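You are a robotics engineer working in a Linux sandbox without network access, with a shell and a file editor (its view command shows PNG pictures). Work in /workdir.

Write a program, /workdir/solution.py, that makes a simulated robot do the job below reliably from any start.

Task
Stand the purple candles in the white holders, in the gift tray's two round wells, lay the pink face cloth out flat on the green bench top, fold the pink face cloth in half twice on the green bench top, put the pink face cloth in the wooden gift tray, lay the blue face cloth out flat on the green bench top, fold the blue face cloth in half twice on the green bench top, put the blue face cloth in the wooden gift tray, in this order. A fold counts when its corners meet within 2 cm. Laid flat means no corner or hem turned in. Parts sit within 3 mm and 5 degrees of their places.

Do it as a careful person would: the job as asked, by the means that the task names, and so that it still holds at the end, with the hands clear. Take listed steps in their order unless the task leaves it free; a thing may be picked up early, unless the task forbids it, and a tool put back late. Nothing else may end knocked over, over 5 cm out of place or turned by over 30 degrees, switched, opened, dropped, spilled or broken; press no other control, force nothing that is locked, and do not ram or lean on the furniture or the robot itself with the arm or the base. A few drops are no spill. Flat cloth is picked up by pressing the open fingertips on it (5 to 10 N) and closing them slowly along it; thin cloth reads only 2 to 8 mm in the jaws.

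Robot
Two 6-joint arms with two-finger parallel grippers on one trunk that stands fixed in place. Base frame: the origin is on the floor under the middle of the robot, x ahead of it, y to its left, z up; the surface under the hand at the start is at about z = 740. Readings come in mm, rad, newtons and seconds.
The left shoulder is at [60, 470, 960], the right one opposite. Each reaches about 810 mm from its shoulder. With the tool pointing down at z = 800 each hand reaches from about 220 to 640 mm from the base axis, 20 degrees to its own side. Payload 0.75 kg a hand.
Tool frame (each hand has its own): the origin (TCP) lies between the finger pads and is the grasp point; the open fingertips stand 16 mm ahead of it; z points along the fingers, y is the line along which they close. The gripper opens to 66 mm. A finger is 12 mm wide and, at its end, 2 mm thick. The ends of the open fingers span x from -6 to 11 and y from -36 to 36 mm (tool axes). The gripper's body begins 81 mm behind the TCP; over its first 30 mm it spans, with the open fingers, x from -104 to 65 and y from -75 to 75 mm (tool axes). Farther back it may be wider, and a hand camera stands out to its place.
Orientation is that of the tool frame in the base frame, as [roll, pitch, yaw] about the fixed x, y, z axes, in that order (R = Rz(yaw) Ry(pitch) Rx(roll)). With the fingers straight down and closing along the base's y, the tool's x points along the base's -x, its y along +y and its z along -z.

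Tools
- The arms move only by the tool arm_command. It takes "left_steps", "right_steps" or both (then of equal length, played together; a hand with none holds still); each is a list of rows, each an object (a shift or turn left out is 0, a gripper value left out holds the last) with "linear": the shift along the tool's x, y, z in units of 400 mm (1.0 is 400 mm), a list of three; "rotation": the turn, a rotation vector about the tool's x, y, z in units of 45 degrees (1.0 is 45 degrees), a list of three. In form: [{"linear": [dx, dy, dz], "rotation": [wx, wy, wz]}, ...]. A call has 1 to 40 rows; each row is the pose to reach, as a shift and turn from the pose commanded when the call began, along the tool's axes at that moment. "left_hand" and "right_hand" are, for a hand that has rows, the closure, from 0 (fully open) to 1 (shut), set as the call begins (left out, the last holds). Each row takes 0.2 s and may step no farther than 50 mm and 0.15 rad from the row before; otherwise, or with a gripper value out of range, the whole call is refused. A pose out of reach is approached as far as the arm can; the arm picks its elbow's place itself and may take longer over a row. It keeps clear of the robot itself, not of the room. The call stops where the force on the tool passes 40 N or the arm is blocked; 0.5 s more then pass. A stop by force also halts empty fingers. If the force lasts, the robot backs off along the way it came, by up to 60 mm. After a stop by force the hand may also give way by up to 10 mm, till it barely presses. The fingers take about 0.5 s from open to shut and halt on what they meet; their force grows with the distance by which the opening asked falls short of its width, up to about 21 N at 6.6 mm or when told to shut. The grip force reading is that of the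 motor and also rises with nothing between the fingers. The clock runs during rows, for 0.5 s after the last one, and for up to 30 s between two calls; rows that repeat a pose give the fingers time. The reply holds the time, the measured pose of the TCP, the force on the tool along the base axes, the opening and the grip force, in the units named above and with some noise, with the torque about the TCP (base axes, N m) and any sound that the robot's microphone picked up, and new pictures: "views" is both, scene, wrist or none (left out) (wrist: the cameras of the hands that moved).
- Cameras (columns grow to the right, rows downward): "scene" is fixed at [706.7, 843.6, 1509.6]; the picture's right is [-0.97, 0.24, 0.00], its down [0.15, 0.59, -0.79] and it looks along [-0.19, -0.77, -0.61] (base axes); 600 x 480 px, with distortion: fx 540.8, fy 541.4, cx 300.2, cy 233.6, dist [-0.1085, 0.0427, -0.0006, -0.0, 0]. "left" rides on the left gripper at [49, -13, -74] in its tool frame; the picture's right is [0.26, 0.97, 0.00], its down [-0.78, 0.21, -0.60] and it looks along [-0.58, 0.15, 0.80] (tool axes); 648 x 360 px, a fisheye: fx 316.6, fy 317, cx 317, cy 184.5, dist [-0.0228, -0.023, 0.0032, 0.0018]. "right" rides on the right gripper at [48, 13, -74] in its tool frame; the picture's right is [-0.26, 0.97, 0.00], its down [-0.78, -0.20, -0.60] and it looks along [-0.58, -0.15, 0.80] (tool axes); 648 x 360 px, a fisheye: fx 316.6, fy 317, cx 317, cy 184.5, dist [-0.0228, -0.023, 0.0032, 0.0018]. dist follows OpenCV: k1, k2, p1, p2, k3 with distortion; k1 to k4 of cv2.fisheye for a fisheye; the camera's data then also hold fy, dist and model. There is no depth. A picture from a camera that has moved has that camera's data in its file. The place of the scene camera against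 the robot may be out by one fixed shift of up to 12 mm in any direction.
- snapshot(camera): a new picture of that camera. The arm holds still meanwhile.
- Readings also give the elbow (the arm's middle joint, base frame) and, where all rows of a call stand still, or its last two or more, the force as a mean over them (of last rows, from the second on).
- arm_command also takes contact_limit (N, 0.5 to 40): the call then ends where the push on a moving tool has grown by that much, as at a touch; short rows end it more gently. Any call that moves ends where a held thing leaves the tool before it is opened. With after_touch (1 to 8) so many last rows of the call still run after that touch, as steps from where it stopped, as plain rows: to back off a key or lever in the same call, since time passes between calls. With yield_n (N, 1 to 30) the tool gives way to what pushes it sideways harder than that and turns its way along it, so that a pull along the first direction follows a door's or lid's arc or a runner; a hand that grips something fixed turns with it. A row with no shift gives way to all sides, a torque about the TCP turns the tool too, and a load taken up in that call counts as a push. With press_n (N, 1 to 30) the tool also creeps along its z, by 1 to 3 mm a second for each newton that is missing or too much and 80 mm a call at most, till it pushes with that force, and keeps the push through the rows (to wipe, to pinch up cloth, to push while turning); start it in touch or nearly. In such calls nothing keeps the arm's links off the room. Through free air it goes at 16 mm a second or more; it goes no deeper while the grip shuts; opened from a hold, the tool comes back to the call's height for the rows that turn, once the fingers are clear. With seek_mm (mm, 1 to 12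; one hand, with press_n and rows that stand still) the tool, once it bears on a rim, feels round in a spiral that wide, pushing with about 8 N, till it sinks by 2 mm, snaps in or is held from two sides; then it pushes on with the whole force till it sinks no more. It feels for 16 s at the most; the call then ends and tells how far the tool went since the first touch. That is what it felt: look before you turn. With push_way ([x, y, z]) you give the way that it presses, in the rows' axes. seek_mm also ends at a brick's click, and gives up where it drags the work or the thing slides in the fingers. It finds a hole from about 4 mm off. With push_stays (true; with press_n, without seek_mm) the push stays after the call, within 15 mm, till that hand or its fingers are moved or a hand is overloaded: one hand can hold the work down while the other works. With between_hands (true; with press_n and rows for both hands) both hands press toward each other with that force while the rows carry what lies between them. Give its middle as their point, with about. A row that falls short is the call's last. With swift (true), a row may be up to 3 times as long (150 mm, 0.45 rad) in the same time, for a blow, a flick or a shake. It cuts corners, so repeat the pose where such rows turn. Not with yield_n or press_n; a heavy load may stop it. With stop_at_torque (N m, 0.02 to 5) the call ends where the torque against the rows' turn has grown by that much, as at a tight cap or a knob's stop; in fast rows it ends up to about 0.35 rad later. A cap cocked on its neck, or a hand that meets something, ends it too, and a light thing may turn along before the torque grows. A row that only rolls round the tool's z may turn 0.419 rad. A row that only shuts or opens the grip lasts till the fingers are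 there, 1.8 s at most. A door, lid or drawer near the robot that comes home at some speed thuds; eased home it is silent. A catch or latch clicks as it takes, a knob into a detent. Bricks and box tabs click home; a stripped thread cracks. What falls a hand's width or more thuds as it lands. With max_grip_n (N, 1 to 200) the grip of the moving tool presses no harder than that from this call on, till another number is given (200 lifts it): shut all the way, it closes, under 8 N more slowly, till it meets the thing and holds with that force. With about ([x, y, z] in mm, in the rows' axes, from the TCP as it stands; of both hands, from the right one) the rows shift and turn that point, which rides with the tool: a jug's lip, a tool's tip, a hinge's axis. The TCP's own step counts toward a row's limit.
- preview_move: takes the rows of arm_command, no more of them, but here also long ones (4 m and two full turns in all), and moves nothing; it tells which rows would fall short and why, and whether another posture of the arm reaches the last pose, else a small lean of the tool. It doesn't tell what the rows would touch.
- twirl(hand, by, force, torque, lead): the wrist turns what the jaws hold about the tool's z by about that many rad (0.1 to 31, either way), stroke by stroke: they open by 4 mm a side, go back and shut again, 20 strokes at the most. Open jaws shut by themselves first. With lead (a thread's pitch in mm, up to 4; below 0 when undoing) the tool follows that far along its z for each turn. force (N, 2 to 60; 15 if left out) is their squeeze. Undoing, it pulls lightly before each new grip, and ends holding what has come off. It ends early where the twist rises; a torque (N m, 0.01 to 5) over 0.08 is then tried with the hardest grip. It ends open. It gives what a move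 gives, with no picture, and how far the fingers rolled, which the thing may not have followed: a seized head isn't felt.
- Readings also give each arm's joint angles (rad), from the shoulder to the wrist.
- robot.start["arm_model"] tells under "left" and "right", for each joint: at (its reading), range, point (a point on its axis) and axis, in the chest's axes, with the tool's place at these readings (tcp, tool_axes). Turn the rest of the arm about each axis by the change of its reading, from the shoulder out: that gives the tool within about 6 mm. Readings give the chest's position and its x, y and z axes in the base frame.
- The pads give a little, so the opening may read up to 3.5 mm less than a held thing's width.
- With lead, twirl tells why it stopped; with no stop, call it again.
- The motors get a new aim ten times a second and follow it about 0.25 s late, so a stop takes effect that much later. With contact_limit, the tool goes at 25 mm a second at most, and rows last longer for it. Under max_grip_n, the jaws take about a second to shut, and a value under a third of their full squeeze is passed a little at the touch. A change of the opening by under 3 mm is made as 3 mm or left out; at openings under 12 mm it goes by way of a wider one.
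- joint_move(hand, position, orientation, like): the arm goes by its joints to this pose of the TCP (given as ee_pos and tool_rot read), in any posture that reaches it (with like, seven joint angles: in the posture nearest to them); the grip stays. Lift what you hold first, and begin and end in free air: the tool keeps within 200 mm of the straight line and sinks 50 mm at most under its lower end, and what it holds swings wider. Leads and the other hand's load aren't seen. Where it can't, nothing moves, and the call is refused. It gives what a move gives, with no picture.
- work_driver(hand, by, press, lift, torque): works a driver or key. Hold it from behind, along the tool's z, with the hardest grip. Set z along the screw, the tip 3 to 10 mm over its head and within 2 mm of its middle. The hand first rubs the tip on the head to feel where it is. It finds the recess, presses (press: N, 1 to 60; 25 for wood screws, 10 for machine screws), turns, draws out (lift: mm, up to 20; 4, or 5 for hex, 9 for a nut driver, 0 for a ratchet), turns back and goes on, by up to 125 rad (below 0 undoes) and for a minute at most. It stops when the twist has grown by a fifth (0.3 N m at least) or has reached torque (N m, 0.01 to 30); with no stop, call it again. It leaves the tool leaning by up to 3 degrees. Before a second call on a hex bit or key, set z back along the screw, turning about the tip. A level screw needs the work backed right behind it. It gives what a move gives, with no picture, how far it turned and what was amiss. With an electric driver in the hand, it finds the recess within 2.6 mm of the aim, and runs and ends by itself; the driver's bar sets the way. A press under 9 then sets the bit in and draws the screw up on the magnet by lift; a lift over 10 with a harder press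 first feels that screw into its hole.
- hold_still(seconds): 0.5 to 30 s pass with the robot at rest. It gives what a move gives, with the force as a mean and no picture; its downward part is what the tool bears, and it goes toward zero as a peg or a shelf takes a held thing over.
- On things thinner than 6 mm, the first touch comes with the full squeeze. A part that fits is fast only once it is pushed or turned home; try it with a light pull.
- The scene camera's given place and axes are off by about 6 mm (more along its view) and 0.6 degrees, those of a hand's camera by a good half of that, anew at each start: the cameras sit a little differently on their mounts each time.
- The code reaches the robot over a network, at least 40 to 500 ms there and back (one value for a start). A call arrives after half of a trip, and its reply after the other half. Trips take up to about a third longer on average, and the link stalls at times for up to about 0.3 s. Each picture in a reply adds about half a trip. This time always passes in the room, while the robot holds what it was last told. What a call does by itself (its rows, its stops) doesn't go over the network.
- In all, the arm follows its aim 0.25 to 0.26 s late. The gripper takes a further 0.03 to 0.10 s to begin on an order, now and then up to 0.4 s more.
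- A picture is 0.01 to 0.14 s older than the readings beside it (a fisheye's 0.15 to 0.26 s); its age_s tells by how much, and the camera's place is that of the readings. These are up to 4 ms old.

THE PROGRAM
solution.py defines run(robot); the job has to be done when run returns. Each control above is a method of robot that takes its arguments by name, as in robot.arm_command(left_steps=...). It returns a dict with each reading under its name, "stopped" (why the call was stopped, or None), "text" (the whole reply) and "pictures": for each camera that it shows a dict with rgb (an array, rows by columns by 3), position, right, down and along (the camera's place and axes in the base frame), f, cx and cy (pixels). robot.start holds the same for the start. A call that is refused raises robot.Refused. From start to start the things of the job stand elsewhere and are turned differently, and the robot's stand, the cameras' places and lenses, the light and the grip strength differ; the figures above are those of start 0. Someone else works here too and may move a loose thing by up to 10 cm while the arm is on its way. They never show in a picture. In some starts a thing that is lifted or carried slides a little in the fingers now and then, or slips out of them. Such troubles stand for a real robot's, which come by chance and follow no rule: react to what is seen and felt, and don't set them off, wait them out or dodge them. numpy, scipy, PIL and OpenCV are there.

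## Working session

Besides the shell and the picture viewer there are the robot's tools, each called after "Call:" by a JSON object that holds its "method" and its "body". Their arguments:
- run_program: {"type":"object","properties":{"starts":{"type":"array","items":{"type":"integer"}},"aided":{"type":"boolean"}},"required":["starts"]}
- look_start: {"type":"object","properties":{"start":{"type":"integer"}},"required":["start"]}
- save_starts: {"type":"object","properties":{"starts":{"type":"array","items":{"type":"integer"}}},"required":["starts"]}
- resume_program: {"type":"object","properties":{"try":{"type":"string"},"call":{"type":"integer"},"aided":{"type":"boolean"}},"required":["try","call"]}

Start 0 reads:
clock: 0.0
left_ee_pos: [405.1, 219.5, 1004.1]
left_tool_rot: [3.134, -0.012, 3.14]
left_wrist_force: [0.7, -0.3, -0.4]
left_torque: [0.01, 0.02, 0.05]
left_width: 66.0
left_grip_force: 0.2
left_joint angles: [0.627, 0.246, 0.0, 1.433, 0.002, 1.477, 0.623]
left_elbow: [166.0, 393.0, 1236.0]
right_ee_pos: [338.4, -98.4, 1012.3]
right_tool_rot: [-3.128, -0.009, -3.138]
right_wrist_force: [-0.9, -0.8, -0.8]
right_torque: [0.09, 0.0, 0.03]
right_width: 66.0
right_grip_force: 0.1
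right_joint angles: [0.929, 0.386, 0.0, 1.197, 0.0, 1.576, 0.923]
right_elbow: [160.9, -336.0, 1216.0]
chest position: [-0.2, 0.1, 960.1]
chest axes: [[1.0, 0.0, 0.0], [0.0, 1.0, 0.0], [0.0, 0.0, 1.0]]
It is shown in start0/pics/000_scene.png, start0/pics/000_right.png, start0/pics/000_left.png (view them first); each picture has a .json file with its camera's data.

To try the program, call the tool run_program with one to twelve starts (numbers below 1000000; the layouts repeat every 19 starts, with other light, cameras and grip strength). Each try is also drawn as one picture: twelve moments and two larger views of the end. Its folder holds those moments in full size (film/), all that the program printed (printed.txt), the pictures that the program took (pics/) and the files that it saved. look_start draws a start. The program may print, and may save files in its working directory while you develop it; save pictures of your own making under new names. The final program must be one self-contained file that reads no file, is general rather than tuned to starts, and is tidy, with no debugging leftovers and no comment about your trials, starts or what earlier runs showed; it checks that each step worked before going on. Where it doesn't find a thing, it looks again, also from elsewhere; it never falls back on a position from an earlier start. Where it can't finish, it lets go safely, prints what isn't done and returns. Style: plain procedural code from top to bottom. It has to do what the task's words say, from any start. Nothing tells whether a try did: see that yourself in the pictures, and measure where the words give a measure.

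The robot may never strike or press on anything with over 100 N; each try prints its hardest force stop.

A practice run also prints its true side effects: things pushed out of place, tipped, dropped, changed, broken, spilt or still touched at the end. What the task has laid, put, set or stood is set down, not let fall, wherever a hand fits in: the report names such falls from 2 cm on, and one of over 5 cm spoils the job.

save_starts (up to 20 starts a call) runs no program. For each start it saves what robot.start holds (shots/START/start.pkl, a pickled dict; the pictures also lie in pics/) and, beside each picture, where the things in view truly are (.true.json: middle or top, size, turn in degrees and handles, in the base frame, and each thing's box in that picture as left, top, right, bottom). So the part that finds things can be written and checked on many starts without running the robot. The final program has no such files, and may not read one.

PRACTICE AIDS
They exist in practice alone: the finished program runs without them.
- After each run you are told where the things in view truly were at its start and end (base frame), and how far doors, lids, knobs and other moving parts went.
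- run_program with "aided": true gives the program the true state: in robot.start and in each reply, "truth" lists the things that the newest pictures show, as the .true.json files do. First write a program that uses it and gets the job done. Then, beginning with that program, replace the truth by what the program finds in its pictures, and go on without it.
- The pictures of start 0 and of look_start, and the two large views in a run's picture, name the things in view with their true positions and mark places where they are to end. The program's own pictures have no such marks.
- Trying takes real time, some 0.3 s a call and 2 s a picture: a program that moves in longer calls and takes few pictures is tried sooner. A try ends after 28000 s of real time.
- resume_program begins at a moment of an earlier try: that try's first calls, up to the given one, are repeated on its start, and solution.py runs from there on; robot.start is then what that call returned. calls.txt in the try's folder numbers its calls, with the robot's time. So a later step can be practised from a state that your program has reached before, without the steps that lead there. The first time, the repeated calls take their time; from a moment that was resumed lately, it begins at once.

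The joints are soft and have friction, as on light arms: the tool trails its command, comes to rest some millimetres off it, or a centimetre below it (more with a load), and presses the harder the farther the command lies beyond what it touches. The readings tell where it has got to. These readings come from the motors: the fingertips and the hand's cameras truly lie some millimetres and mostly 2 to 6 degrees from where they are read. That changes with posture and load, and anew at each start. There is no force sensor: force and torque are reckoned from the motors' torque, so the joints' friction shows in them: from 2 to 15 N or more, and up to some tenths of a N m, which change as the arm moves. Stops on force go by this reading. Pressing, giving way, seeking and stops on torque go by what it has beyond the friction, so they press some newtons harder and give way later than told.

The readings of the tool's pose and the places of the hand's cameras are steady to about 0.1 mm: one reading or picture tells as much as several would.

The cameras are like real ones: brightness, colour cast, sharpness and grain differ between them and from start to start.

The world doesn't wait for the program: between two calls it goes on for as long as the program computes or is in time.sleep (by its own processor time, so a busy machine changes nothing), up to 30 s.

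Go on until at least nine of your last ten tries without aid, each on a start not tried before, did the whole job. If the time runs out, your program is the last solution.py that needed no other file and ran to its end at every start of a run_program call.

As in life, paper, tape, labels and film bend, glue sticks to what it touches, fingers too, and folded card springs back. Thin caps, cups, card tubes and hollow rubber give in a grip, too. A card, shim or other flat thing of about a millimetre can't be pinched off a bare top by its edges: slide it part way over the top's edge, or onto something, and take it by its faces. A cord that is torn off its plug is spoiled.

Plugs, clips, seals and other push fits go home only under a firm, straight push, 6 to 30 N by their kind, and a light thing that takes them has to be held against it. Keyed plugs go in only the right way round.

```bash
cd /workdir; ls -laR . | head -50; nproc; free -g; python3 --version; python3 -c "import cv2, scipy, numpy; print(cv2.__version__, scipy.__version__, numpy.__version__)"; cat start0/pics/*.json
```

```text
.:
total 16
drwxr-xr-x  4 agent agent 4096 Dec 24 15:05 .
drwxr-xr-x 22 root  root  4096 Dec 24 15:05 ..
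drwxr-xr-x  2 agent agent 4096 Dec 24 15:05 pics
drwxr-xr-x  3 agent agent 4096 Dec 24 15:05 start0

./pics:
total 8
drwxr-xr-x 2 agent agent 4096 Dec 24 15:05 .
drwxr-xr-x 4 agent agent 4096 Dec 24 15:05 ..

./start0:
total 12
drwxr-xr-x 3 agent agent 4096 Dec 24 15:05 .
drwxr-xr-x 4 agent agent 4096 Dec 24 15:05 ..
drwxr-xr-x 2 agent agent 4096 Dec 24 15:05 pics

./start0/pics:
total 1128
drwxr-xr-x 2 agent agent   4096 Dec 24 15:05 .
drwxr-xr-x 3 agent agent   4096 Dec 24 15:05 ..
-rw-r--r-- 1 agent agent    272 Jan  1  1970 000_left.json
-rw-r--r-- 1 agent agent 366910 Jan  1  1970 000_left.png
-rw-r--r-- 1 agent agent    271 Jan  1  1970 000_right.json
-rw-r--r-- 1 agent agent 334624 Jan  1  1970 000_right.png
-rw-r--r-- 1 agent agent    273 Jan  1  1970 000_scene.json
-rw-r--r-- 1 agent agent 429322 Jan  1  1970 000_scene.png
2
               total        used        free      shared  buff/cache   available
Mem:               3           0           3           0           0           3
Swap:              0           0           0
Python 3.13.15
4.12.0 1.16.1 2.3.5
{"position": [356.6, 207.8, 1078.9], "right": [-0.2533, 0.9673, 0.0091], "down": [0.7826, 0.1994, 0.5897], "along": [0.5686, 0.1564, -0.8076], "f": 316.6, "cx": 317.0, "cy": 184.5, "fy": 317.0, "dist": [-0.0228, -0.023, 0.0032, 0.0018], "model": "fisheye", "age_s": 0.222}{"position": [288.9, -83.7, 1086.5], "right": [0.252, 0.9676, -0.016], "down": [0.7812, -0.1937, 0.5934], "along": [0.5711, -0.162, -0.8047], "f": 316.6, "cx": 317.0, "cy": 184.5, "fy": 317.0, "dist": [-0.0228, -0.023, 0.0032, 0.0018], "model": "fisheye", "age_s": 0.207}{"position": [706.7, 843.6, 1509.6], "right": [-0.9708, 0.2399, 0.0], "down": [0.1456, 0.5892, -0.7948], "along": [-0.1906, -0.7716, -0.6069], "f": 540.8, "cx": 300.2, "cy":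 233.6, "fy": 541.4, "dist": [-0.1085, 0.0427, -0.0006, -0.0, 0], "model": "radial", "age_s": 0.042}
```

View /workdir/start0/pics/000_scene.png

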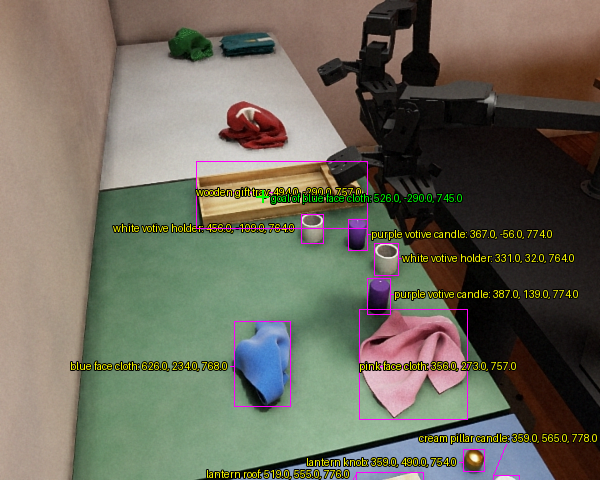

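View /workdir/start0/pics/000_right.png

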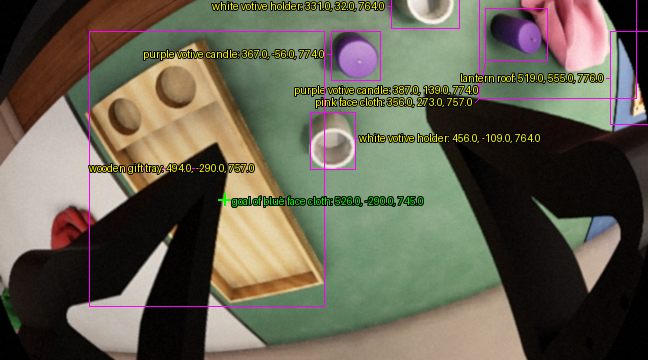

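View /workdir/start0/pics/000_left.png

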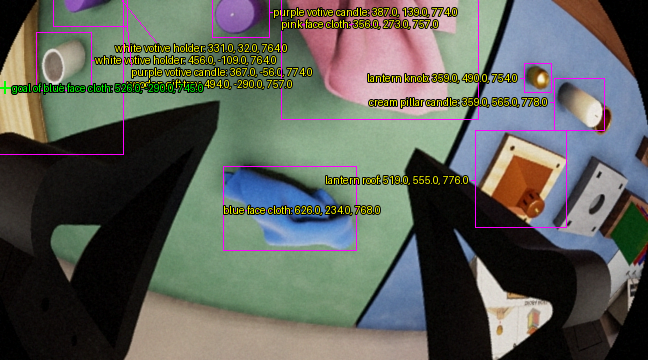

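Call:
{"method": "save_starts", "body": {"starts": [0,1,2,3,4,5,6,7,8,9,10,11,12,13,14,15,16,17,18]}}

```text
shots/0: start.pkl, pics/000_scene.true.json, pics/000_right.true.json, pics/000_left.true.json
shots/1: start.pkl, pics/000_scene.true.json, pics/000_right.true.json, pics/000_left.true.json
shots/2: start.pkl, pics/000_scene.true.json, pics/000_right.true.json, pics/000_left.true.json
shots/3: start.pkl, pics/000_scene.true.json, pics/000_right.true.json, pics/000_left.true.json
shots/4: start.pkl, pics/000_scene.true.json, pics/000_right.true.json, pics/000_left.true.json
shots/5: start.pkl, pics/000_scene.true.json, pics/000_right.true.json, pics/000_left.true.json
shots/6: start.pkl, pics/000_scene.true.json, pics/000_right.true.json, pics/000_left.true.json
shots/7: start.pkl, pics/000_scene.true.json, pics/000_right.true.json, pics/000_left.true.json
shots/8: start.pkl, pics/000_scene.true.json, pics/000_right.true.json, pics/000_left.true.json
shots/9: start.pkl, pics/000_scene.true.json, pics/000_right.true.json, pics/000_left.true.json
shots/10: start.pkl, pics/000_scene.true.json, pics/000_right.true.json, pics/000_left.true.json
shots/11: start.pkl, pics/000_scene.true.json, pics/000_right.true.json, pics/000_left.true.json
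shots/12: start.pkl, pics/000_scene.true.json, pics/000_right.true.json, pics/000_left.true.json
shots/13: start.pkl, pics/000_scene.true.json, pics/000_right.true.json, pics/000_left.true.json
shots/14: start.pkl, pics/000_scene.true.json, pics/000_right.true.json, pics/000_left.true.json
shots/15: start.pkl, pics/000_scene.true.json, pics/000_right.true.json, pics/000_left.true.json
shots/16: start.pkl, pics/000_scene.true.json, pics/000_right.true.json, pics/000_left.true.json
shots/17: start.pkl, pics/000_scene.true.json, pics/000_right.true.json, pics/000_left.true.json
shots/18: start.pkl, pics/000_scene.true.json, pics/000_right.true.json, pics/000_left.true.json
```

```bash
cd /workdir; ls shots/0 shots/0/pics; cat shots/0/pics/000_scene.true.json; echo; python3 -c "
import pickle
d=pickle.load(open('shots/0/start.pkl','rb'))
for k,v in d.items():
    if k=='pictures':
        for c,p in v.items():
            print(c,{a:(b if a!='rgb' else b.shape) for a,b in p.items()})
    else: print(k,repr(v))
"
```

```text
shots/0:
pics
start.pkl

shots/0/pics:
000_left.json
000_left.png
000_left.true.json
000_right.json
000_right.png
000_right.true.json
000_scene.json
000_scene.png
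000_scene.true.json
{"time_s": 0.0, "things": [{"name": "white votive holder", "centre": [331.0, 32.0, 764.0], "size": [49.0, 49.0, 48.0], "yaw": -83.0, "tilt": 0, "foot_top_z": [740.0, 788.0], "box": [374, 243, 398, 275]}, {"name": "purple votive candle", "centre": [387.0, 139.0, 774.0], "size": [39.0, 39.0, 69.0], "yaw": 161.0, "tilt": 0, "foot_top_z": [740.0, 809.0], "box": [367, 278, 390, 314]}, {"name": "white votive holder", "centre": [456.0, -109.0, 764.0], "size": [49.0, 49.0, 48.0], "yaw": 68.0, "tilt": 0, "foot_top_z": [740.0, 788.0], "box": [301, 214, 323, 243]}, {"name": "purple votive candle", "centre": [367.0, -56.0, 774.0], "size": [39.0, 39.0, 69.0], "yaw": 115.0, "tilt": 0, "foot_top_z": [740.0, 809.0], "box": [348, 219, 367, 250]}, {"name": "pink face cloth", "centre": [356.0, 273.0, 757.0], "corners": [[297.0, 337.0, 747.0], [279.0, 201.0, 748.0], [458.0, 250.0, 755.0], [446.0, 385.0, 743.0]], "top_z": 797.0, "own_corners": [[355.0, 360.0, 743.0], [314.0, 243.0, 743.0], [354.0, 227.0, 757.0], [446.0, 385.0, 743.0]], "lies_open": 0.44, "box": [359, 309, 467, 419]}, {"name": "green bench top", "top": [599.0, -5.0, 740.0], "size": [820.0, 680.0], "yaw": -90.0}, {"name": "wooden gift tray", "top": [526.0, -290.0, 745.0], "size": [166.0, 322.0], "yaw": -90.0}, {"name": "blue face cloth", "centre": [626.0, 234.0, 768.0], "corners": [[578.0, 158.0, 760.0], [626.0, 137.0, 753.0], [654.0, 306.0, 785.0], [620.0, 311.0, 764.0]], "top_z": 806.0, "own_corners": [[625.0, 303.0, 743.0], [617.0, 196.0, 744.0], [596.0, 134.0, 743.0], [679.0, 230.0, 754.0]], "lies_open": 0.2, "box": [234, 321, 290, 406]}, {"name": "wooden gift tray", "centre": [494.0, -290.0, 757.0], "size": [180.0, 400.0, 34.0], "yaw": -90.0, "tilt": 0, "foot_top_z": [740.0, 774.0], "box": [196, 161, 367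, 228]}, {"name": "lantern knob", "centre": [359.0, 490.0, 754.0], "size": [28.0, 28.0, 28.0], "yaw": 90.0, "tilt": 0, "foot_top_z": [740.0, 768.0], "box": [463, 449, 484, 471]}, {"name": "cream pillar candle", "centre": [359.0, 565.0, 778.0], "size": [38.0, 38.0, 77.0], "yaw": -90.0, "tilt": 0, "foot_top_z": [740.0, 817.0], "box": [493, 475, 519, 484]}, {"name": "lantern roof", "centre": [519.0, 555.0, 776.0], "size": [140.0, 140.0, 73.0], "yaw": -90.0, "tilt": 0, "foot_top_z": [740.0, 813.0], "box": [356, 472, 423, 487]}]}
stopped None
text 'clock: 0.0\nleft_ee_pos: [405.1, 219.5, 1004.1]\nleft_tool_rot: [3.134, -0.012, 3.14]\nleft_wrist_force: [0.7, -0.3, -0.4]\nleft_torque: [0.01, 0.02, 0.05]\nleft_width: 66.0\nleft_grip_force: 0.2\nleft_joint angles: [0.627, 0.246, 0.0, 1.433, 0.002, 1.477, 0.623]\nleft_elbow: [166.0, 393.0, 1236.0]\nright_ee_pos: [338.4, -98.4, 1012.3]\nright_tool_rot: [-3.128, -0.009, -3.138]\nright_wrist_force: [-0.9, -0.8, -0.8]\nright_torque: [0.09, 0.0, 0.03]\nright_width: 66.0\nright_grip_force: 0.1\nright_joint angles: [0.929, 0.386, 0.0, 1.197, 0.0, 1.576, 0.923]\nright_elbow: [160.9, -336.0, 1216.0]\nchest position: [-0.2, 0.1, 960.1]\nchest axes: [[1.0, 0.0, 0.0], [0.0, 1.0, 0.0], [0.0, 0.0, 1.0]]'
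clock 0.0
left_ee_pos [405.1, 219.5, 1004.1]
left_tool_rot [3.134, -0.012, 3.14]
left_wrist_force [0.7, -0.3, -0.4]
left_torque [0.01, 0.02, 0.05]
left_width 66.0
left_grip_force 0.2
left_joint angles [0.627, 0.246, 0.0, 1.433, 0.002, 1.477, 0.623]
left_elbow [166.0, 393.0, 1236.0]
right_ee_pos [338.4, -98.4, 1012.3]
right_tool_rot [-3.128, -0.009, -3.138]
right_wrist_force [-0.9, -0.8, -0.8]
right_torque [0.09, 0.0, 0.03]
right_width 66.0
right_grip_force 0.1
right_joint angles [0.929, 0.386, 0.0, 1.197, 0.0, 1.576, 0.923]
right_elbow [160.9, -336.0, 1216.0]
chest position [-0.2, 0.1, 960.1]
chest axes [[1.0, 0.0, 0.0], [0.0, 1.0, 0.0], [0.0, 0.0, 1.0]]
scene {'position': array([ 706.7,  843.6, 1509.6]), 'right': array([-0.9708,  0.2399,  0.    ]), 'down': array([ 0.1456,  0.5892, -0.7948]), 'along': array([-0.1906, -0.7716, -0.6069]), 'f': 540.8, 'cx': 300.2, 'cy': 233.6, 'fy': 541.4, 'dist': array([-0.1085,  0.0427, -0.0006, -0.    ,  0.    ]), 'model': 'radial', 'age_s': 0.042, 'rgb': (480, 600, 3)}
right {'position': array([ 288.9,  -83.7, 1086.5]), 'right': array([ 0.252 ,  0.9676, -0.016 ]), 'down': array([ 0.7812, -0.1937,  0.5934]), 'along': array([ 0.5711, -0.162 , -0.8047]), 'f': 316.6, 'cx': 317.0, 'cy': 184.5, 'fy': 317.0, 'dist': array([-0.0228, -0.023 ,  0.0032,  0.0018]), 'model': 'fisheye', 'age_s': 0.207, 'rgb': (360, 648, 3)}
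left {'position': array([ 356.6,  207.8, 1078.9]), 'right': array([-0.2533,  0.9673,  0.0091]), 'down': array([0.7826, 0.1994, 0.5897]), 'along': array([ 0.5686,  0.1564, -0.8076]), 'f': 316.6, 'cx': 317.0, 'cy': 184.5, 'fy': 317.0, 'dist': array([-0.0228, -0.023 ,  0.0032,  0.0018]), 'model': 'fisheye', 'age_s': 0.222, 'rgb': (360, 648, 3)}
arm_model {'left': {'at': [0.62675, 0.24609, 0.0, 1.43344, 0.00209, 1.47655, 0.62343], 'range': [[-3.05433, 3.05433], [-1.81514, 1.22173], [0.0, 0.0], [0.03491, 3.10669], [-3.05433, 3.05433], [-1.8326, 2.19911], [-3.05433, 3.05433]], 'point': [[60.0, 470.0, -48.0], [60.0, 470.0, 0.0], [60.0, 470.0, 0.0], [166.0, 393.2, 276.4], [327.0, 276.6, 254.7], [407.5, 218.3, 243.9], [406.2, 219.0, 139.1]], 'axis': [[0.0, 0.0, -1.0], [0.5865, 0.8099, 0.0], [0.0, 0.0, 0.0], [0.5865, 0.8099, 0.0], [-0.8051, 0.5831, 0.1086], [0.5864, 0.8101, -0.002], [0.013, -0.0068, 0.9999]], 'slides': [False, False, False, False, False, False, False], 'tcp': [405.0, 219.7, 44.1], 'tool_axes': [[-0.9999, 0.0023, 0.0122], [0.0024, 1.0, 0.0068], [-0.0122, 0.0068, -0.9999]]}, 'right': {'at': [0.92817, 0.38485, 0.0, 1.19782, -0.00035, 1.57603, 0.9231], 'range': [[-3.05433, 3.05433], [-1.81514, 1.22173], [0.0, 0.0], [0.03491, 3.10669], [-3.05433, 3.05433], [-1.8326, 2.19911], [-3.05433, 3.05433]], 'point': [[60.0, -470.0, -48.0], [60.0, -470.0, 0.0], [60.0, -470.0, 0.0], [160.6, -335.7, 255.7], [280.4, -175.6, 253.3], [340.4, -95.5, 252.1], [339.3, -97.0, 147.4]], 'axis': [[0.0, 0.0, 1.0], [-0.8005, 0.5994, 0.0], [0.0, 0.0, 0.0], [-0.8005, 0.5994, 0.0], [0.5993, 0.8004, -0.0119], [-0.8005, 0.5993, -0.0003], [-0.0101, -0.0139, -0.9999]], 'slides': [False, False, False, False, False, False, False], 'tcp': [338.4, -98.3, 52.4], 'tool_axes': [[-0.9999, -0.0041, 0.0093], [-0.0043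, 0.9999, -0.0139], [-0.0093, -0.0139, -0.9999]]}}
```

```bash
cd /workdir; mkdir -p view; cat > tools_sheet.py <<'E'
import pickle, numpy as np, cv2, json
ims=[]
for s in range(19):
    d=pickle.load(open(f'shots/{s}/start.pkl','rb'))
    im=d['pictures']['scene']['rgb'][:,:,::-1].copy()
    cv2.putText(im,str(s),(10,30),0,1,(0,255,255),2)
    ims.append(im)
    p=d['pictures']['scene']
    print(s,p['position'],p['along'],p['f'],p['rgb'].shape, d['left_ee_pos'],d['right_ee_pos'],d['chest position'], d['arm_model']['left']['point'][1])
ims.append(ims[0]*0)
for k in range(0,20,6):
    sub=ims[k:k+6]
    while len(sub)<6: sub.append(ims[0]*0)
    sub=[cv2.resize(i,(600,480)) for i in sub]
    cv2.imwrite(f'view/sheet{k//6}.png',np.vstack([np.hstack(sub[:3]),np.hstack(sub[3:])]))
E
python3 tools_sheet.py
python3 - <<'E'
import json
for s in range(19):
    seen={}
    print('--',s)
    for c in ['scene','left','right']:
        for t in json.load(open(f'/workdir/shots/{s}/pics/000_{c}.true.json'))['things']:
            k=(t['name'],tuple(t.get('centre',t.get('top'))))
            if k in seen: continue
            seen[k]=1
            if any(w in t['name'] for w in ['votive','face cloth','gift tray','bench top']):
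                print('  ',t['name'],t.get('centre',t.get('top')),t.get('size',''),t.get('yaw',''),t.get('lies_open',''),t.get('top_z',''))
E
```

```text
0 [ 706.7  843.6 1509.6] [-0.1906 -0.7716 -0.6069] 540.8 (480, 600, 3) [405.1, 219.5, 1004.1] [338.4, -98.4, 1012.3] [-0.2, 0.1, 960.1] [60.0, 470.0, 0.0]
1 [ 792.7  869.2 1443.8] [-0.2819 -0.7953 -0.5367] 527.1 (480, 600, 3) [402.2, 227.2, 978.4] [279.8, -69.7, 1069.4] [0.1, -0.1, 960.0] [60.0, 470.0, 0.0]
2 [ 776.7  738.  1712.4] [-0.2304 -0.5983 -0.7674] 536.3 (480, 600, 3) [339.2, 244.1, 1055.6] [348.9, -48.6, 1028.0] [-0.1, 0.2, 960.0] [60.0, 470.0, 0.0]
3 [ 514.3  697.6 1698.8] [-0.0562 -0.6179 -0.7842] 474.1 (480, 600, 3) [261.1, 125.2, 1083.6] [336.7, -104.1, 1012.7] [0.0, 0.1, 959.8] [60.0, 470.0, 0.0]
4 [ 794.  -773.4 1400.2] [-0.2896  0.7155 -0.6357] 459.7 (480, 600, 3) [442.2, 376.7, 1063.4] [280.9, -64.6, 1053.1] [-0.0, -0.1, 960.0] [60.0, 470.0, 0.0]
5 [ 711.  -949.6 1945.2] [-0.1453  0.5746 -0.8054] 589.4 (480, 600, 3) [372.9, 186.8, 1019.1] [336.1, -105.6, 997.0] [0.1, 0.1, 960.0] [60.0, 470.0, 0.0]
6 [ 595.4  799.2 1540.7] [-0.0823 -0.74   -0.6676] 485.0 (480, 600, 3) [262.8, 121.6, 1076.0] [341.1, -87.1, 988.5] [-0.1, -0.2, 959.9] [60.0, 470.0, 0.0]
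7 [ 697.3 -678.9 1659.2] [-0.2003  0.4919 -0.8473] 428.9 (480, 600, 3) [305.5, 178.3, 1072.3] [272.3, -96.3, 1059.4] [0.1, -0.0, 960.1] [60.0, 470.0, 0.0]
8 [ 767.1 -644.8 1591.5] [-0.2779  0.533  -0.7991] 423.3 (480, 600, 3) [350.7, 276.0, 1014.0] [350.9, -29.7, 1003.5] [0.0, -0.2, 959.9] [60.0, 470.0, 0.0]
9 [ 516.  1055.5 1898. ] [ 0.0079 -0.66   -0.7512] 589.4 (480, 600, 3) [443.9, 310.6, 1024.8] [351.4, -23.8, 987.1] [0.1, 0.2, 960.1] [60.0, 470.0, 0.0]
10 [ 676.3 -610.8 1687.9] [-0.1878  0.4678 -0.8637] 432.3 (480, 600, 3) [386.3, 241.9, 984.8] [335.6, -107.5, 1041.1] [0.0, -0.1, 960.0] [60.0, 470.0, 0.0]
11 [ 689.2  844.  1449.7] [-0.1813 -0.7965 -0.5769] 530.6 (480, 600, 3) [372.5, 187.5, 993.1] [277.2, -77.8, 1062.2] [0.0, -0.0, 960.0] [60.0, 470.0, 0.0]
12 [ 496.1  853.9 1470.7] [-0.0623 -0.8063 -0.5883] 518.8 (480, 600, 3) [339.1, 96.2, 991.1] [317.5, -155.0, 1051.0] [0.0, -0.2, 959.8] [60.0, 470.0, 0.0]
13 [ 698.5 -603.5 1751.1] [-0.2138  0.3841 -0.8982] 413.0 (480, 600, 3) [434.6, 255.7, 980.2] [341.8, -83.8, 1010.0] [-0.1, -0.0, 960.0] [60.0, 470.0, 0.0]
14 [ 541.9  843.7 1508.6] [-0.0563 -0.7694 -0.6363] 491.5 (480, 600, 3) [326.7, 133.6, 993.8] [279.3, -72.7, 1063.3] [-0.1, -0.2, 960.1] [60.0, 470.0, 0.0]
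15 [  587.1 -1146.1  1707.1] [-0.0403  0.7631 -0.645 ] 589.4 (480, 600, 3) [373.6, 185.5, 986.5] [334.3, -112.0, 1027.2] [0.1, 0.1, 960.2] [60.0, 470.0, 0.0]
16 [ 709.  -775.4 1468.9] [-0.1927  0.7179 -0.669 ] 478.3 (480, 600, 3) [390.6, 254.9, 1027.2] [286.8, -28.8, 1018.7] [-0.1, -0.1, 960.1] [60.0, 470.0, 0.0]
17 [ 508.9 -624.2 1776.7] [ 0.0397  0.5012 -0.8644] 540.6 (480, 600, 3) [365.8, 200.4, 1019.4] [267.9, -107.7, 1075.6] [0.0, 0.2, 959.9] [60.0, 470.0, 0.0]
18 [ 645.4  638.9 1751.5] [-0.1034 -0.5777 -0.8096] 498.2 (480, 600, 3) [313.2, 163.2, 1069.7] [391.8, -141.0, 952.5] [0.0, 0.1, 960.1] [60.0, 470.0, 0.0]
-- 0
   white votive holder [331.0, 32.0, 764.0] [49.0, 49.0, 48.0] -83.0  
   purple votive candle [387.0, 139.0, 774.0] [39.0, 39.0, 69.0] 161.0  
   white votive holder [456.0, -109.0, 764.0] [49.0, 49.0, 48.0] 68.0  
   purple votive candle [367.0, -56.0, 774.0] [39.0, 39.0, 69.0] 115.0  
   pink face cloth [356.0, 273.0, 757.0]   0.44 797.0
   green bench top [599.0, -5.0, 740.0] [820.0, 680.0] -90.0  
   wooden gift tray [526.0, -290.0, 745.0] [166.0, 322.0] -90.0  
   blue face cloth [626.0, 234.0, 768.0]   0.2 806.0
   wooden gift tray [494.0, -290.0, 757.0] [180.0, 400.0, 34.0] -90.0  
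-- 1
   white votive holder [304.0, 125.0, 764.0] [49.0, 49.0, 48.0] 178.0  
   purple votive candle [358.0, -108.0, 774.0] [39.0, 39.0, 69.0] 140.0  
   white votive holder [469.0, -126.0, 764.0] [49.0, 49.0, 48.0] -1.0  
   purple votive candle [313.0, -25.0, 774.0] [39.0, 39.0, 69.0] -24.0  
   pink face cloth [372.0, 292.0, 758.0]   0.4 799.0
   green bench top [599.0, -5.0, 740.0] [820.0, 680.0] -90.0  
   wooden gift tray [526.0, -290.0, 745.0] [166.0, 322.0] -90.0  
   blue face cloth [604.0, 311.0, 766.0]   0.25 802.0
   wooden gift tray [494.0, -290.0, 757.0] [180.0, 400.0, 34.0] -90.0  
-- 2
   white votive holder [308.0, 42.0, 764.0] [49.0, 49.0, 48.0] 18.0  
   purple votive candle [405.0, 85.0, 774.0] [39.0, 39.0, 69.0] -106.0  
   white votive holder [488.0, 143.0, 764.0] [49.0, 49.0, 48.0] 86.0  
   purple votive candle [314.0, 142.0, 774.0] [39.0, 39.0, 69.0] -60.0  
   pink face cloth [415.0, 354.0, 757.0]   0.39 791.0
   green bench top [599.0, 95.0, 740.0] [820.0, 680.0] -90.0  
   wooden gift tray [526.0, -190.0, 745.0] [166.0, 322.0] -90.0  
   blue face cloth [601.0, 400.0, 767.0]   0.2 809.0
   wooden gift tray [494.0, -190.0, 757.0] [180.0, 400.0, 34.0] -90.0  
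-- 3
   white votive holder [339.0, 60.0, 764.0] [49.0, 49.0, 48.0] 62.0  
   purple votive candle [422.0, -150.0, 774.0] [39.0, 39.0, 69.0] -112.0  
   white votive holder [489.0, 62.0, 764.0] [49.0, 49.0, 48.0] 76.0  
   purple votive candle [436.0, 134.0, 774.0] [39.0, 39.0, 69.0] 22.0  
   pink face cloth [345.0, 267.0, 757.0]   0.43 798.0
   green bench top [599.0, -5.0, 740.0] [820.0, 680.0] -90.0  
   wooden gift tray [526.0, -290.0, 745.0] [166.0, 322.0] -90.0  
   blue face cloth [621.0, 227.0, 767.0]   0.2 806.0
   wooden gift tray [494.0, -290.0, 757.0] [180.0, 400.0, 34.0] -90.0  
-- 4
   white votive holder [529.0, 68.0, 764.0] [49.0, 49.0, 48.0] 55.0  
   purple votive candle [318.0, 16.0, 774.0] [39.0, 39.0, 69.0] 157.0  
   white votive holder [398.0, 24.0, 764.0] [49.0, 49.0, 48.0] 4.0  
   purple votive candle [416.0, 100.0, 774.0] [39.0, 39.0, 69.0] -147.0  
   pink face cloth [383.0, 331.0, 757.0]   0.43 797.0
   green bench top [599.0, 95.0, 740.0] [820.0, 680.0] -90.0  
   wooden gift tray [526.0, -190.0, 745.0] [166.0, 322.0] -90.0  
   blue face cloth [620.0, 393.0, 767.0]   0.2 802.0
   wooden gift tray [494.0, -190.0, 757.0] [180.0, 400.0, 34.0] -90.0  
-- 5
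   white votive holder [306.0, 31.0, 764.0] [49.0, 49.0, 48.0] 41.0  
   purple votive candle [371.0, 124.0, 774.0] [39.0, 39.0, 69.0] -75.0  
   white votive holder [413.0, -148.0, 764.0] [49.0, 49.0, 48.0] 163.0  
   purple votive candle [307.0, 127.0, 774.0] [39.0, 39.0, 69.0] 167.0  
   pink face cloth [385.0, 288.0, 757.0]   0.43 797.0
   green bench top [599.0, -5.0, 740.0] [820.0, 680.0] -90.0  
   wooden gift tray [526.0, -290.0, 745.0] [166.0, 322.0] -90.0  
   blue face cloth [623.0, 292.0, 767.0]   0.2 809.0
   wooden gift tray [494.0, -290.0, 757.0] [180.0, 400.0, 34.0] -90.0  
-- 6
   white votive holder [437.0, -86.0, 764.0] [49.0, 49.0, 48.0] 133.0  
   purple votive candle [475.0, 43.0, 774.0] [39.0, 39.0, 69.0] -122.0  
   white votive holder [300.0, -119.0, 764.0] [49.0, 49.0, 48.0] -122.0  
   purple votive candle [409.0, -4.0, 774.0] [39.0, 39.0, 69.0] -14.0  
   pink face cloth [402.0, 279.0, 756.0]   0.43 799.0
   green bench top [599.0, -5.0, 740.0] [820.0, 680.0] -90.0  
   wooden gift tray [526.0, -290.0, 745.0] [166.0, 322.0] -90.0  
   blue face cloth [629.0, 264.0, 766.0]   0.21 805.0
   wooden gift tray [494.0, -290.0, 757.0] [180.0, 400.0, 34.0] -90.0  
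-- 7
   white votive holder [493.0, -34.0, 764.0] [49.0, 49.0, 48.0] -106.0  
   purple votive candle [366.0, 35.0, 774.0] [39.0, 39.0, 69.0] 170.0  
   white votive holder [429.0, -115.0, 764.0] [49.0, 49.0, 48.0] 17.0  
   purple votive candle [355.0, -38.0, 774.0] [39.0, 39.0, 69.0] -47.0  
   pink face cloth [356.0, 275.0, 758.0]   0.41 795.0
   green bench top [599.0, -5.0, 740.0] [820.0, 680.0] -90.0  
   wooden gift tray [526.0, -290.0, 745.0] [166.0, 322.0] -90.0  
   blue face cloth [557.0, 210.0, 760.0]   0.29 799.0
   wooden gift tray [494.0, -290.0, 757.0] [180.0, 400.0, 34.0] -90.0  
-- 8
   white votive holder [508.0, 120.0, 764.0] [49.0, 49.0, 48.0] 3.0  
   purple votive candle [339.0, -38.0, 774.0] [39.0, 39.0, 69.0] 49.0  
   white votive holder [412.0, 111.0, 764.0] [49.0, 49.0, 48.0] 64.0  
   purple votive candle [297.0, 133.0, 774.0] [39.0, 39.0, 69.0] -159.0  
   pink face cloth [376.0, 382.0, 756.0]   0.44 794.0
   green bench top [599.0, 95.0, 740.0] [820.0, 680.0] -90.0  
   wooden gift tray [526.0, -190.0, 745.0] [166.0, 322.0] -90.0  
   blue face cloth [640.0, 322.0, 763.0]   0.25 796.0
   wooden gift tray [494.0, -190.0, 757.0] [180.0, 400.0, 34.0] -90.0  
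-- 9
   white votive holder [455.0, 72.0, 764.0] [49.0, 49.0, 48.0] -135.0  
   purple votive candle [401.0, 185.0, 774.0] [39.0, 39.0, 69.0] 7.0  
   white votive holder [320.0, -53.0, 764.0] [49.0, 49.0, 48.0] 85.0  
   purple votive candle [331.0, 159.0, 774.0] [39.0, 39.0, 69.0] -97.0  
   pink face cloth [344.0, 350.0, 757.0]   0.41 798.0
   green bench top [599.0, 95.0, 740.0] [820.0, 680.0] -90.0  
   wooden gift tray [526.0, -190.0, 745.0] [166.0, 322.0] -90.0  
   blue face cloth [536.0, 380.0, 767.0]   0.21 804.0
   wooden gift tray [494.0, -190.0, 757.0] [180.0, 400.0, 34.0] -90.0  
-- 10
   white votive holder [519.0, 174.0, 764.0] [49.0, 49.0, 48.0] -175.0  
   purple votive candle [508.0, 54.0, 774.0] [39.0, 39.0, 69.0] 124.0  
   white votive holder [326.0, -73.0, 764.0] [49.0, 49.0, 48.0] 160.0  
   purple votive candle [313.0, 164.0, 774.0] [39.0, 39.0, 69.0] -113.0  
   pink face cloth [397.0, 334.0, 757.0]   0.4 791.0
   green bench top [599.0, 45.0, 740.0] [820.0, 680.0] -90.0  
   wooden gift tray [526.0, -240.0, 745.0] [166.0, 322.0] -90.0  
   blue face cloth [597.0, 275.0, 766.0]   0.22 802.0
   wooden gift tray [494.0, -240.0, 757.0] [180.0, 400.0, 34.0] -90.0  
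-- 11
   white votive holder [467.0, -49.0, 764.0] [49.0, 49.0, 48.0] -85.0  
   purple votive candle [482.0, 82.0, 774.0] [39.0, 39.0, 69.0] -168.0  
   white votive holder [308.0, -56.0, 764.0] [49.0, 49.0, 48.0] -35.0  
   purple votive candle [412.0, 71.0, 774.0] [39.0, 39.0, 69.0] 10.0  
   pink face cloth [408.0, 233.0, 758.0]   0.41 799.0
   green bench top [599.0, -5.0, 740.0] [820.0, 680.0] -90.0  
   wooden gift tray [526.0, -290.0, 745.0] [166.0, 322.0] -90.0  
   blue face cloth [641.0, 277.0, 769.0]   0.2 811.0
   wooden gift tray [494.0, -290.0, 757.0] [180.0, 400.0, 34.0] -90.0  
-- 12
   white votive holder [300.0, -34.0, 764.0] [49.0, 49.0, 48.0] 62.0  
   purple votive candle [393.0, -145.0, 774.0] [39.0, 39.0, 69.0] 133.0  
   white votive holder [524.0, -158.0, 764.0] [49.0, 49.0, 48.0] -60.0  
   purple votive candle [424.0, -11.0, 774.0] [39.0, 39.0, 69.0] -58.0  
   pink face cloth [387.0, 244.0, 755.0]   0.44 794.0
   green bench top [599.0, -55.0, 740.0] [820.0, 680.0] -90.0  
   wooden gift tray [526.0, -340.0, 745.0] [166.0, 322.0] -90.0  
   blue face cloth [614.0, 178.0, 764.0]   0.24 799.0
   wooden gift tray [494.0, -340.0, 757.0] [180.0, 400.0, 34.0] -90.0  
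-- 13
   white votive holder [372.0, -47.0, 764.0] [49.0, 49.0, 48.0] 134.0  
   purple votive candle [284.0, 117.0, 774.0] [39.0, 39.0, 69.0] 56.0  
   white votive holder [300.0, -142.0, 764.0] [49.0, 49.0, 48.0] 2.0  
   purple votive candle [484.0, 147.0, 774.0] [39.0, 39.0, 69.0] -111.0  
   pink face cloth [402.0, 294.0, 755.0]   0.53 797.0
   green bench top [599.0, -5.0, 740.0] [820.0, 680.0] -90.0  
   wooden gift tray [526.0, -290.0, 745.0] [166.0, 322.0] -90.0  
   blue face cloth [622.0, 258.0, 767.0]   0.22 804.0
   wooden gift tray [494.0, -290.0, 757.0] [180.0, 400.0, 34.0] -90.0  
-- 14
   white votive holder [387.0, 13.0, 764.0] [49.0, 49.0, 48.0] -109.0  
   purple votive candle [273.0, 42.0, 774.0] [39.0, 39.0, 69.0] 127.0  
   white votive holder [306.0, -143.0, 764.0] [49.0, 49.0, 48.0] -8.0  
   purple votive candle [502.0, -29.0, 774.0] [39.0, 39.0, 69.0] -165.0  
   pink face cloth [337.0, 317.0, 757.0]   0.43 799.0
   green bench top [599.0, -5.0, 740.0] [820.0, 680.0] -90.0  
   wooden gift tray [526.0, -290.0, 745.0] [166.0, 322.0] -90.0  
   blue face cloth [642.0, 274.0, 768.0]   0.2 805.0
   wooden gift tray [494.0, -290.0, 757.0] [180.0, 400.0, 34.0] -90.0  
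-- 15
   white votive holder [373.0, -147.0, 764.0] [49.0, 49.0, 48.0] 155.0  
   purple votive candle [509.0, 150.0, 774.0] [39.0, 39.0, 69.0] 75.0  
   white votive holder [447.0, 46.0, 764.0] [49.0, 49.0, 48.0] -61.0  
   purple votive candle [398.0, -64.0, 774.0] [39.0, 39.0, 69.0] 92.0  
   pink face cloth [421.0, 273.0, 757.0]   0.41 799.0
   green bench top [599.0, -5.0, 740.0] [820.0, 680.0] -90.0  
   wooden gift tray [526.0, -290.0, 745.0] [166.0, 322.0] -90.0  
   blue face cloth [600.0, 259.0, 765.0]   0.25 799.0
   wooden gift tray [494.0, -290.0, 757.0] [180.0, 400.0, 34.0] -90.0  
-- 16
   white votive holder [338.0, 57.0, 764.0] [49.0, 49.0, 48.0] 52.0  
   purple votive candle [509.0, 112.0, 774.0] [39.0, 39.0, 69.0] -19.0  
   white votive holder [384.0, -31.0, 764.0] [49.0, 49.0, 48.0] 87.0  
   purple votive candle [429.0, 201.0, 774.0] [39.0, 39.0, 69.0] -79.0  
   pink face cloth [363.0, 393.0, 755.0]   0.54 795.0
   green bench top [599.0, 95.0, 740.0] [820.0, 680.0] -90.0  
   wooden gift tray [526.0, -190.0, 745.0] [166.0, 322.0] -90.0  
   blue face cloth [582.0, 365.0, 768.0]   0.2 811.0
   wooden gift tray [494.0, -190.0, 757.0] [180.0, 400.0, 34.0] -90.0  
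-- 17
   white votive holder [315.0, 69.0, 764.0] [49.0, 49.0, 48.0] 60.0  
   purple votive candle [393.0, 123.0, 774.0] [39.0, 39.0, 69.0] -20.0  
   white votive holder [423.0, -70.0, 764.0] [49.0, 49.0, 48.0] -92.0  
   purple votive candle [511.0, 41.0, 774.0] [39.0, 39.0, 69.0] 150.0  
   pink face cloth [355.0, 257.0, 759.0]   0.39 796.0
   green bench top [599.0, -5.0, 740.0] [820.0, 680.0] -90.0  
   wooden gift tray [526.0, -290.0, 745.0] [166.0, 322.0] -90.0  
   blue face cloth [594.0, 289.0, 766.0]   0.21 808.0
   wooden gift tray [494.0, -290.0, 757.0] [180.0, 400.0, 34.0] -90.0  
-- 18
   white votive holder [300.0, -83.0, 764.0] [49.0, 49.0, 48.0] -59.0  
   purple votive candle [295.0, 112.0, 774.0] [39.0, 39.0, 69.0] 106.0  
   white votive holder [358.0, 5.0, 764.0] [49.0, 49.0, 48.0] 14.0  
   purple votive candle [550.0, -12.0, 774.0] [39.0, 39.0, 69.0] -177.0  
   pink face cloth [397.0, 306.0, 757.0]   0.49 798.0
   green bench top [599.0, -5.0, 740.0] [820.0, 680.0] -90.0  
   wooden gift tray [526.0, -290.0, 745.0] [166.0, 322.0] -90.0  
   blue face cloth [627.0, 282.0, 768.0]   0.21 803.0
   wooden gift tray [494.0, -290.0, 757.0] [180.0, 400.0, 34.0] -90.0  
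```

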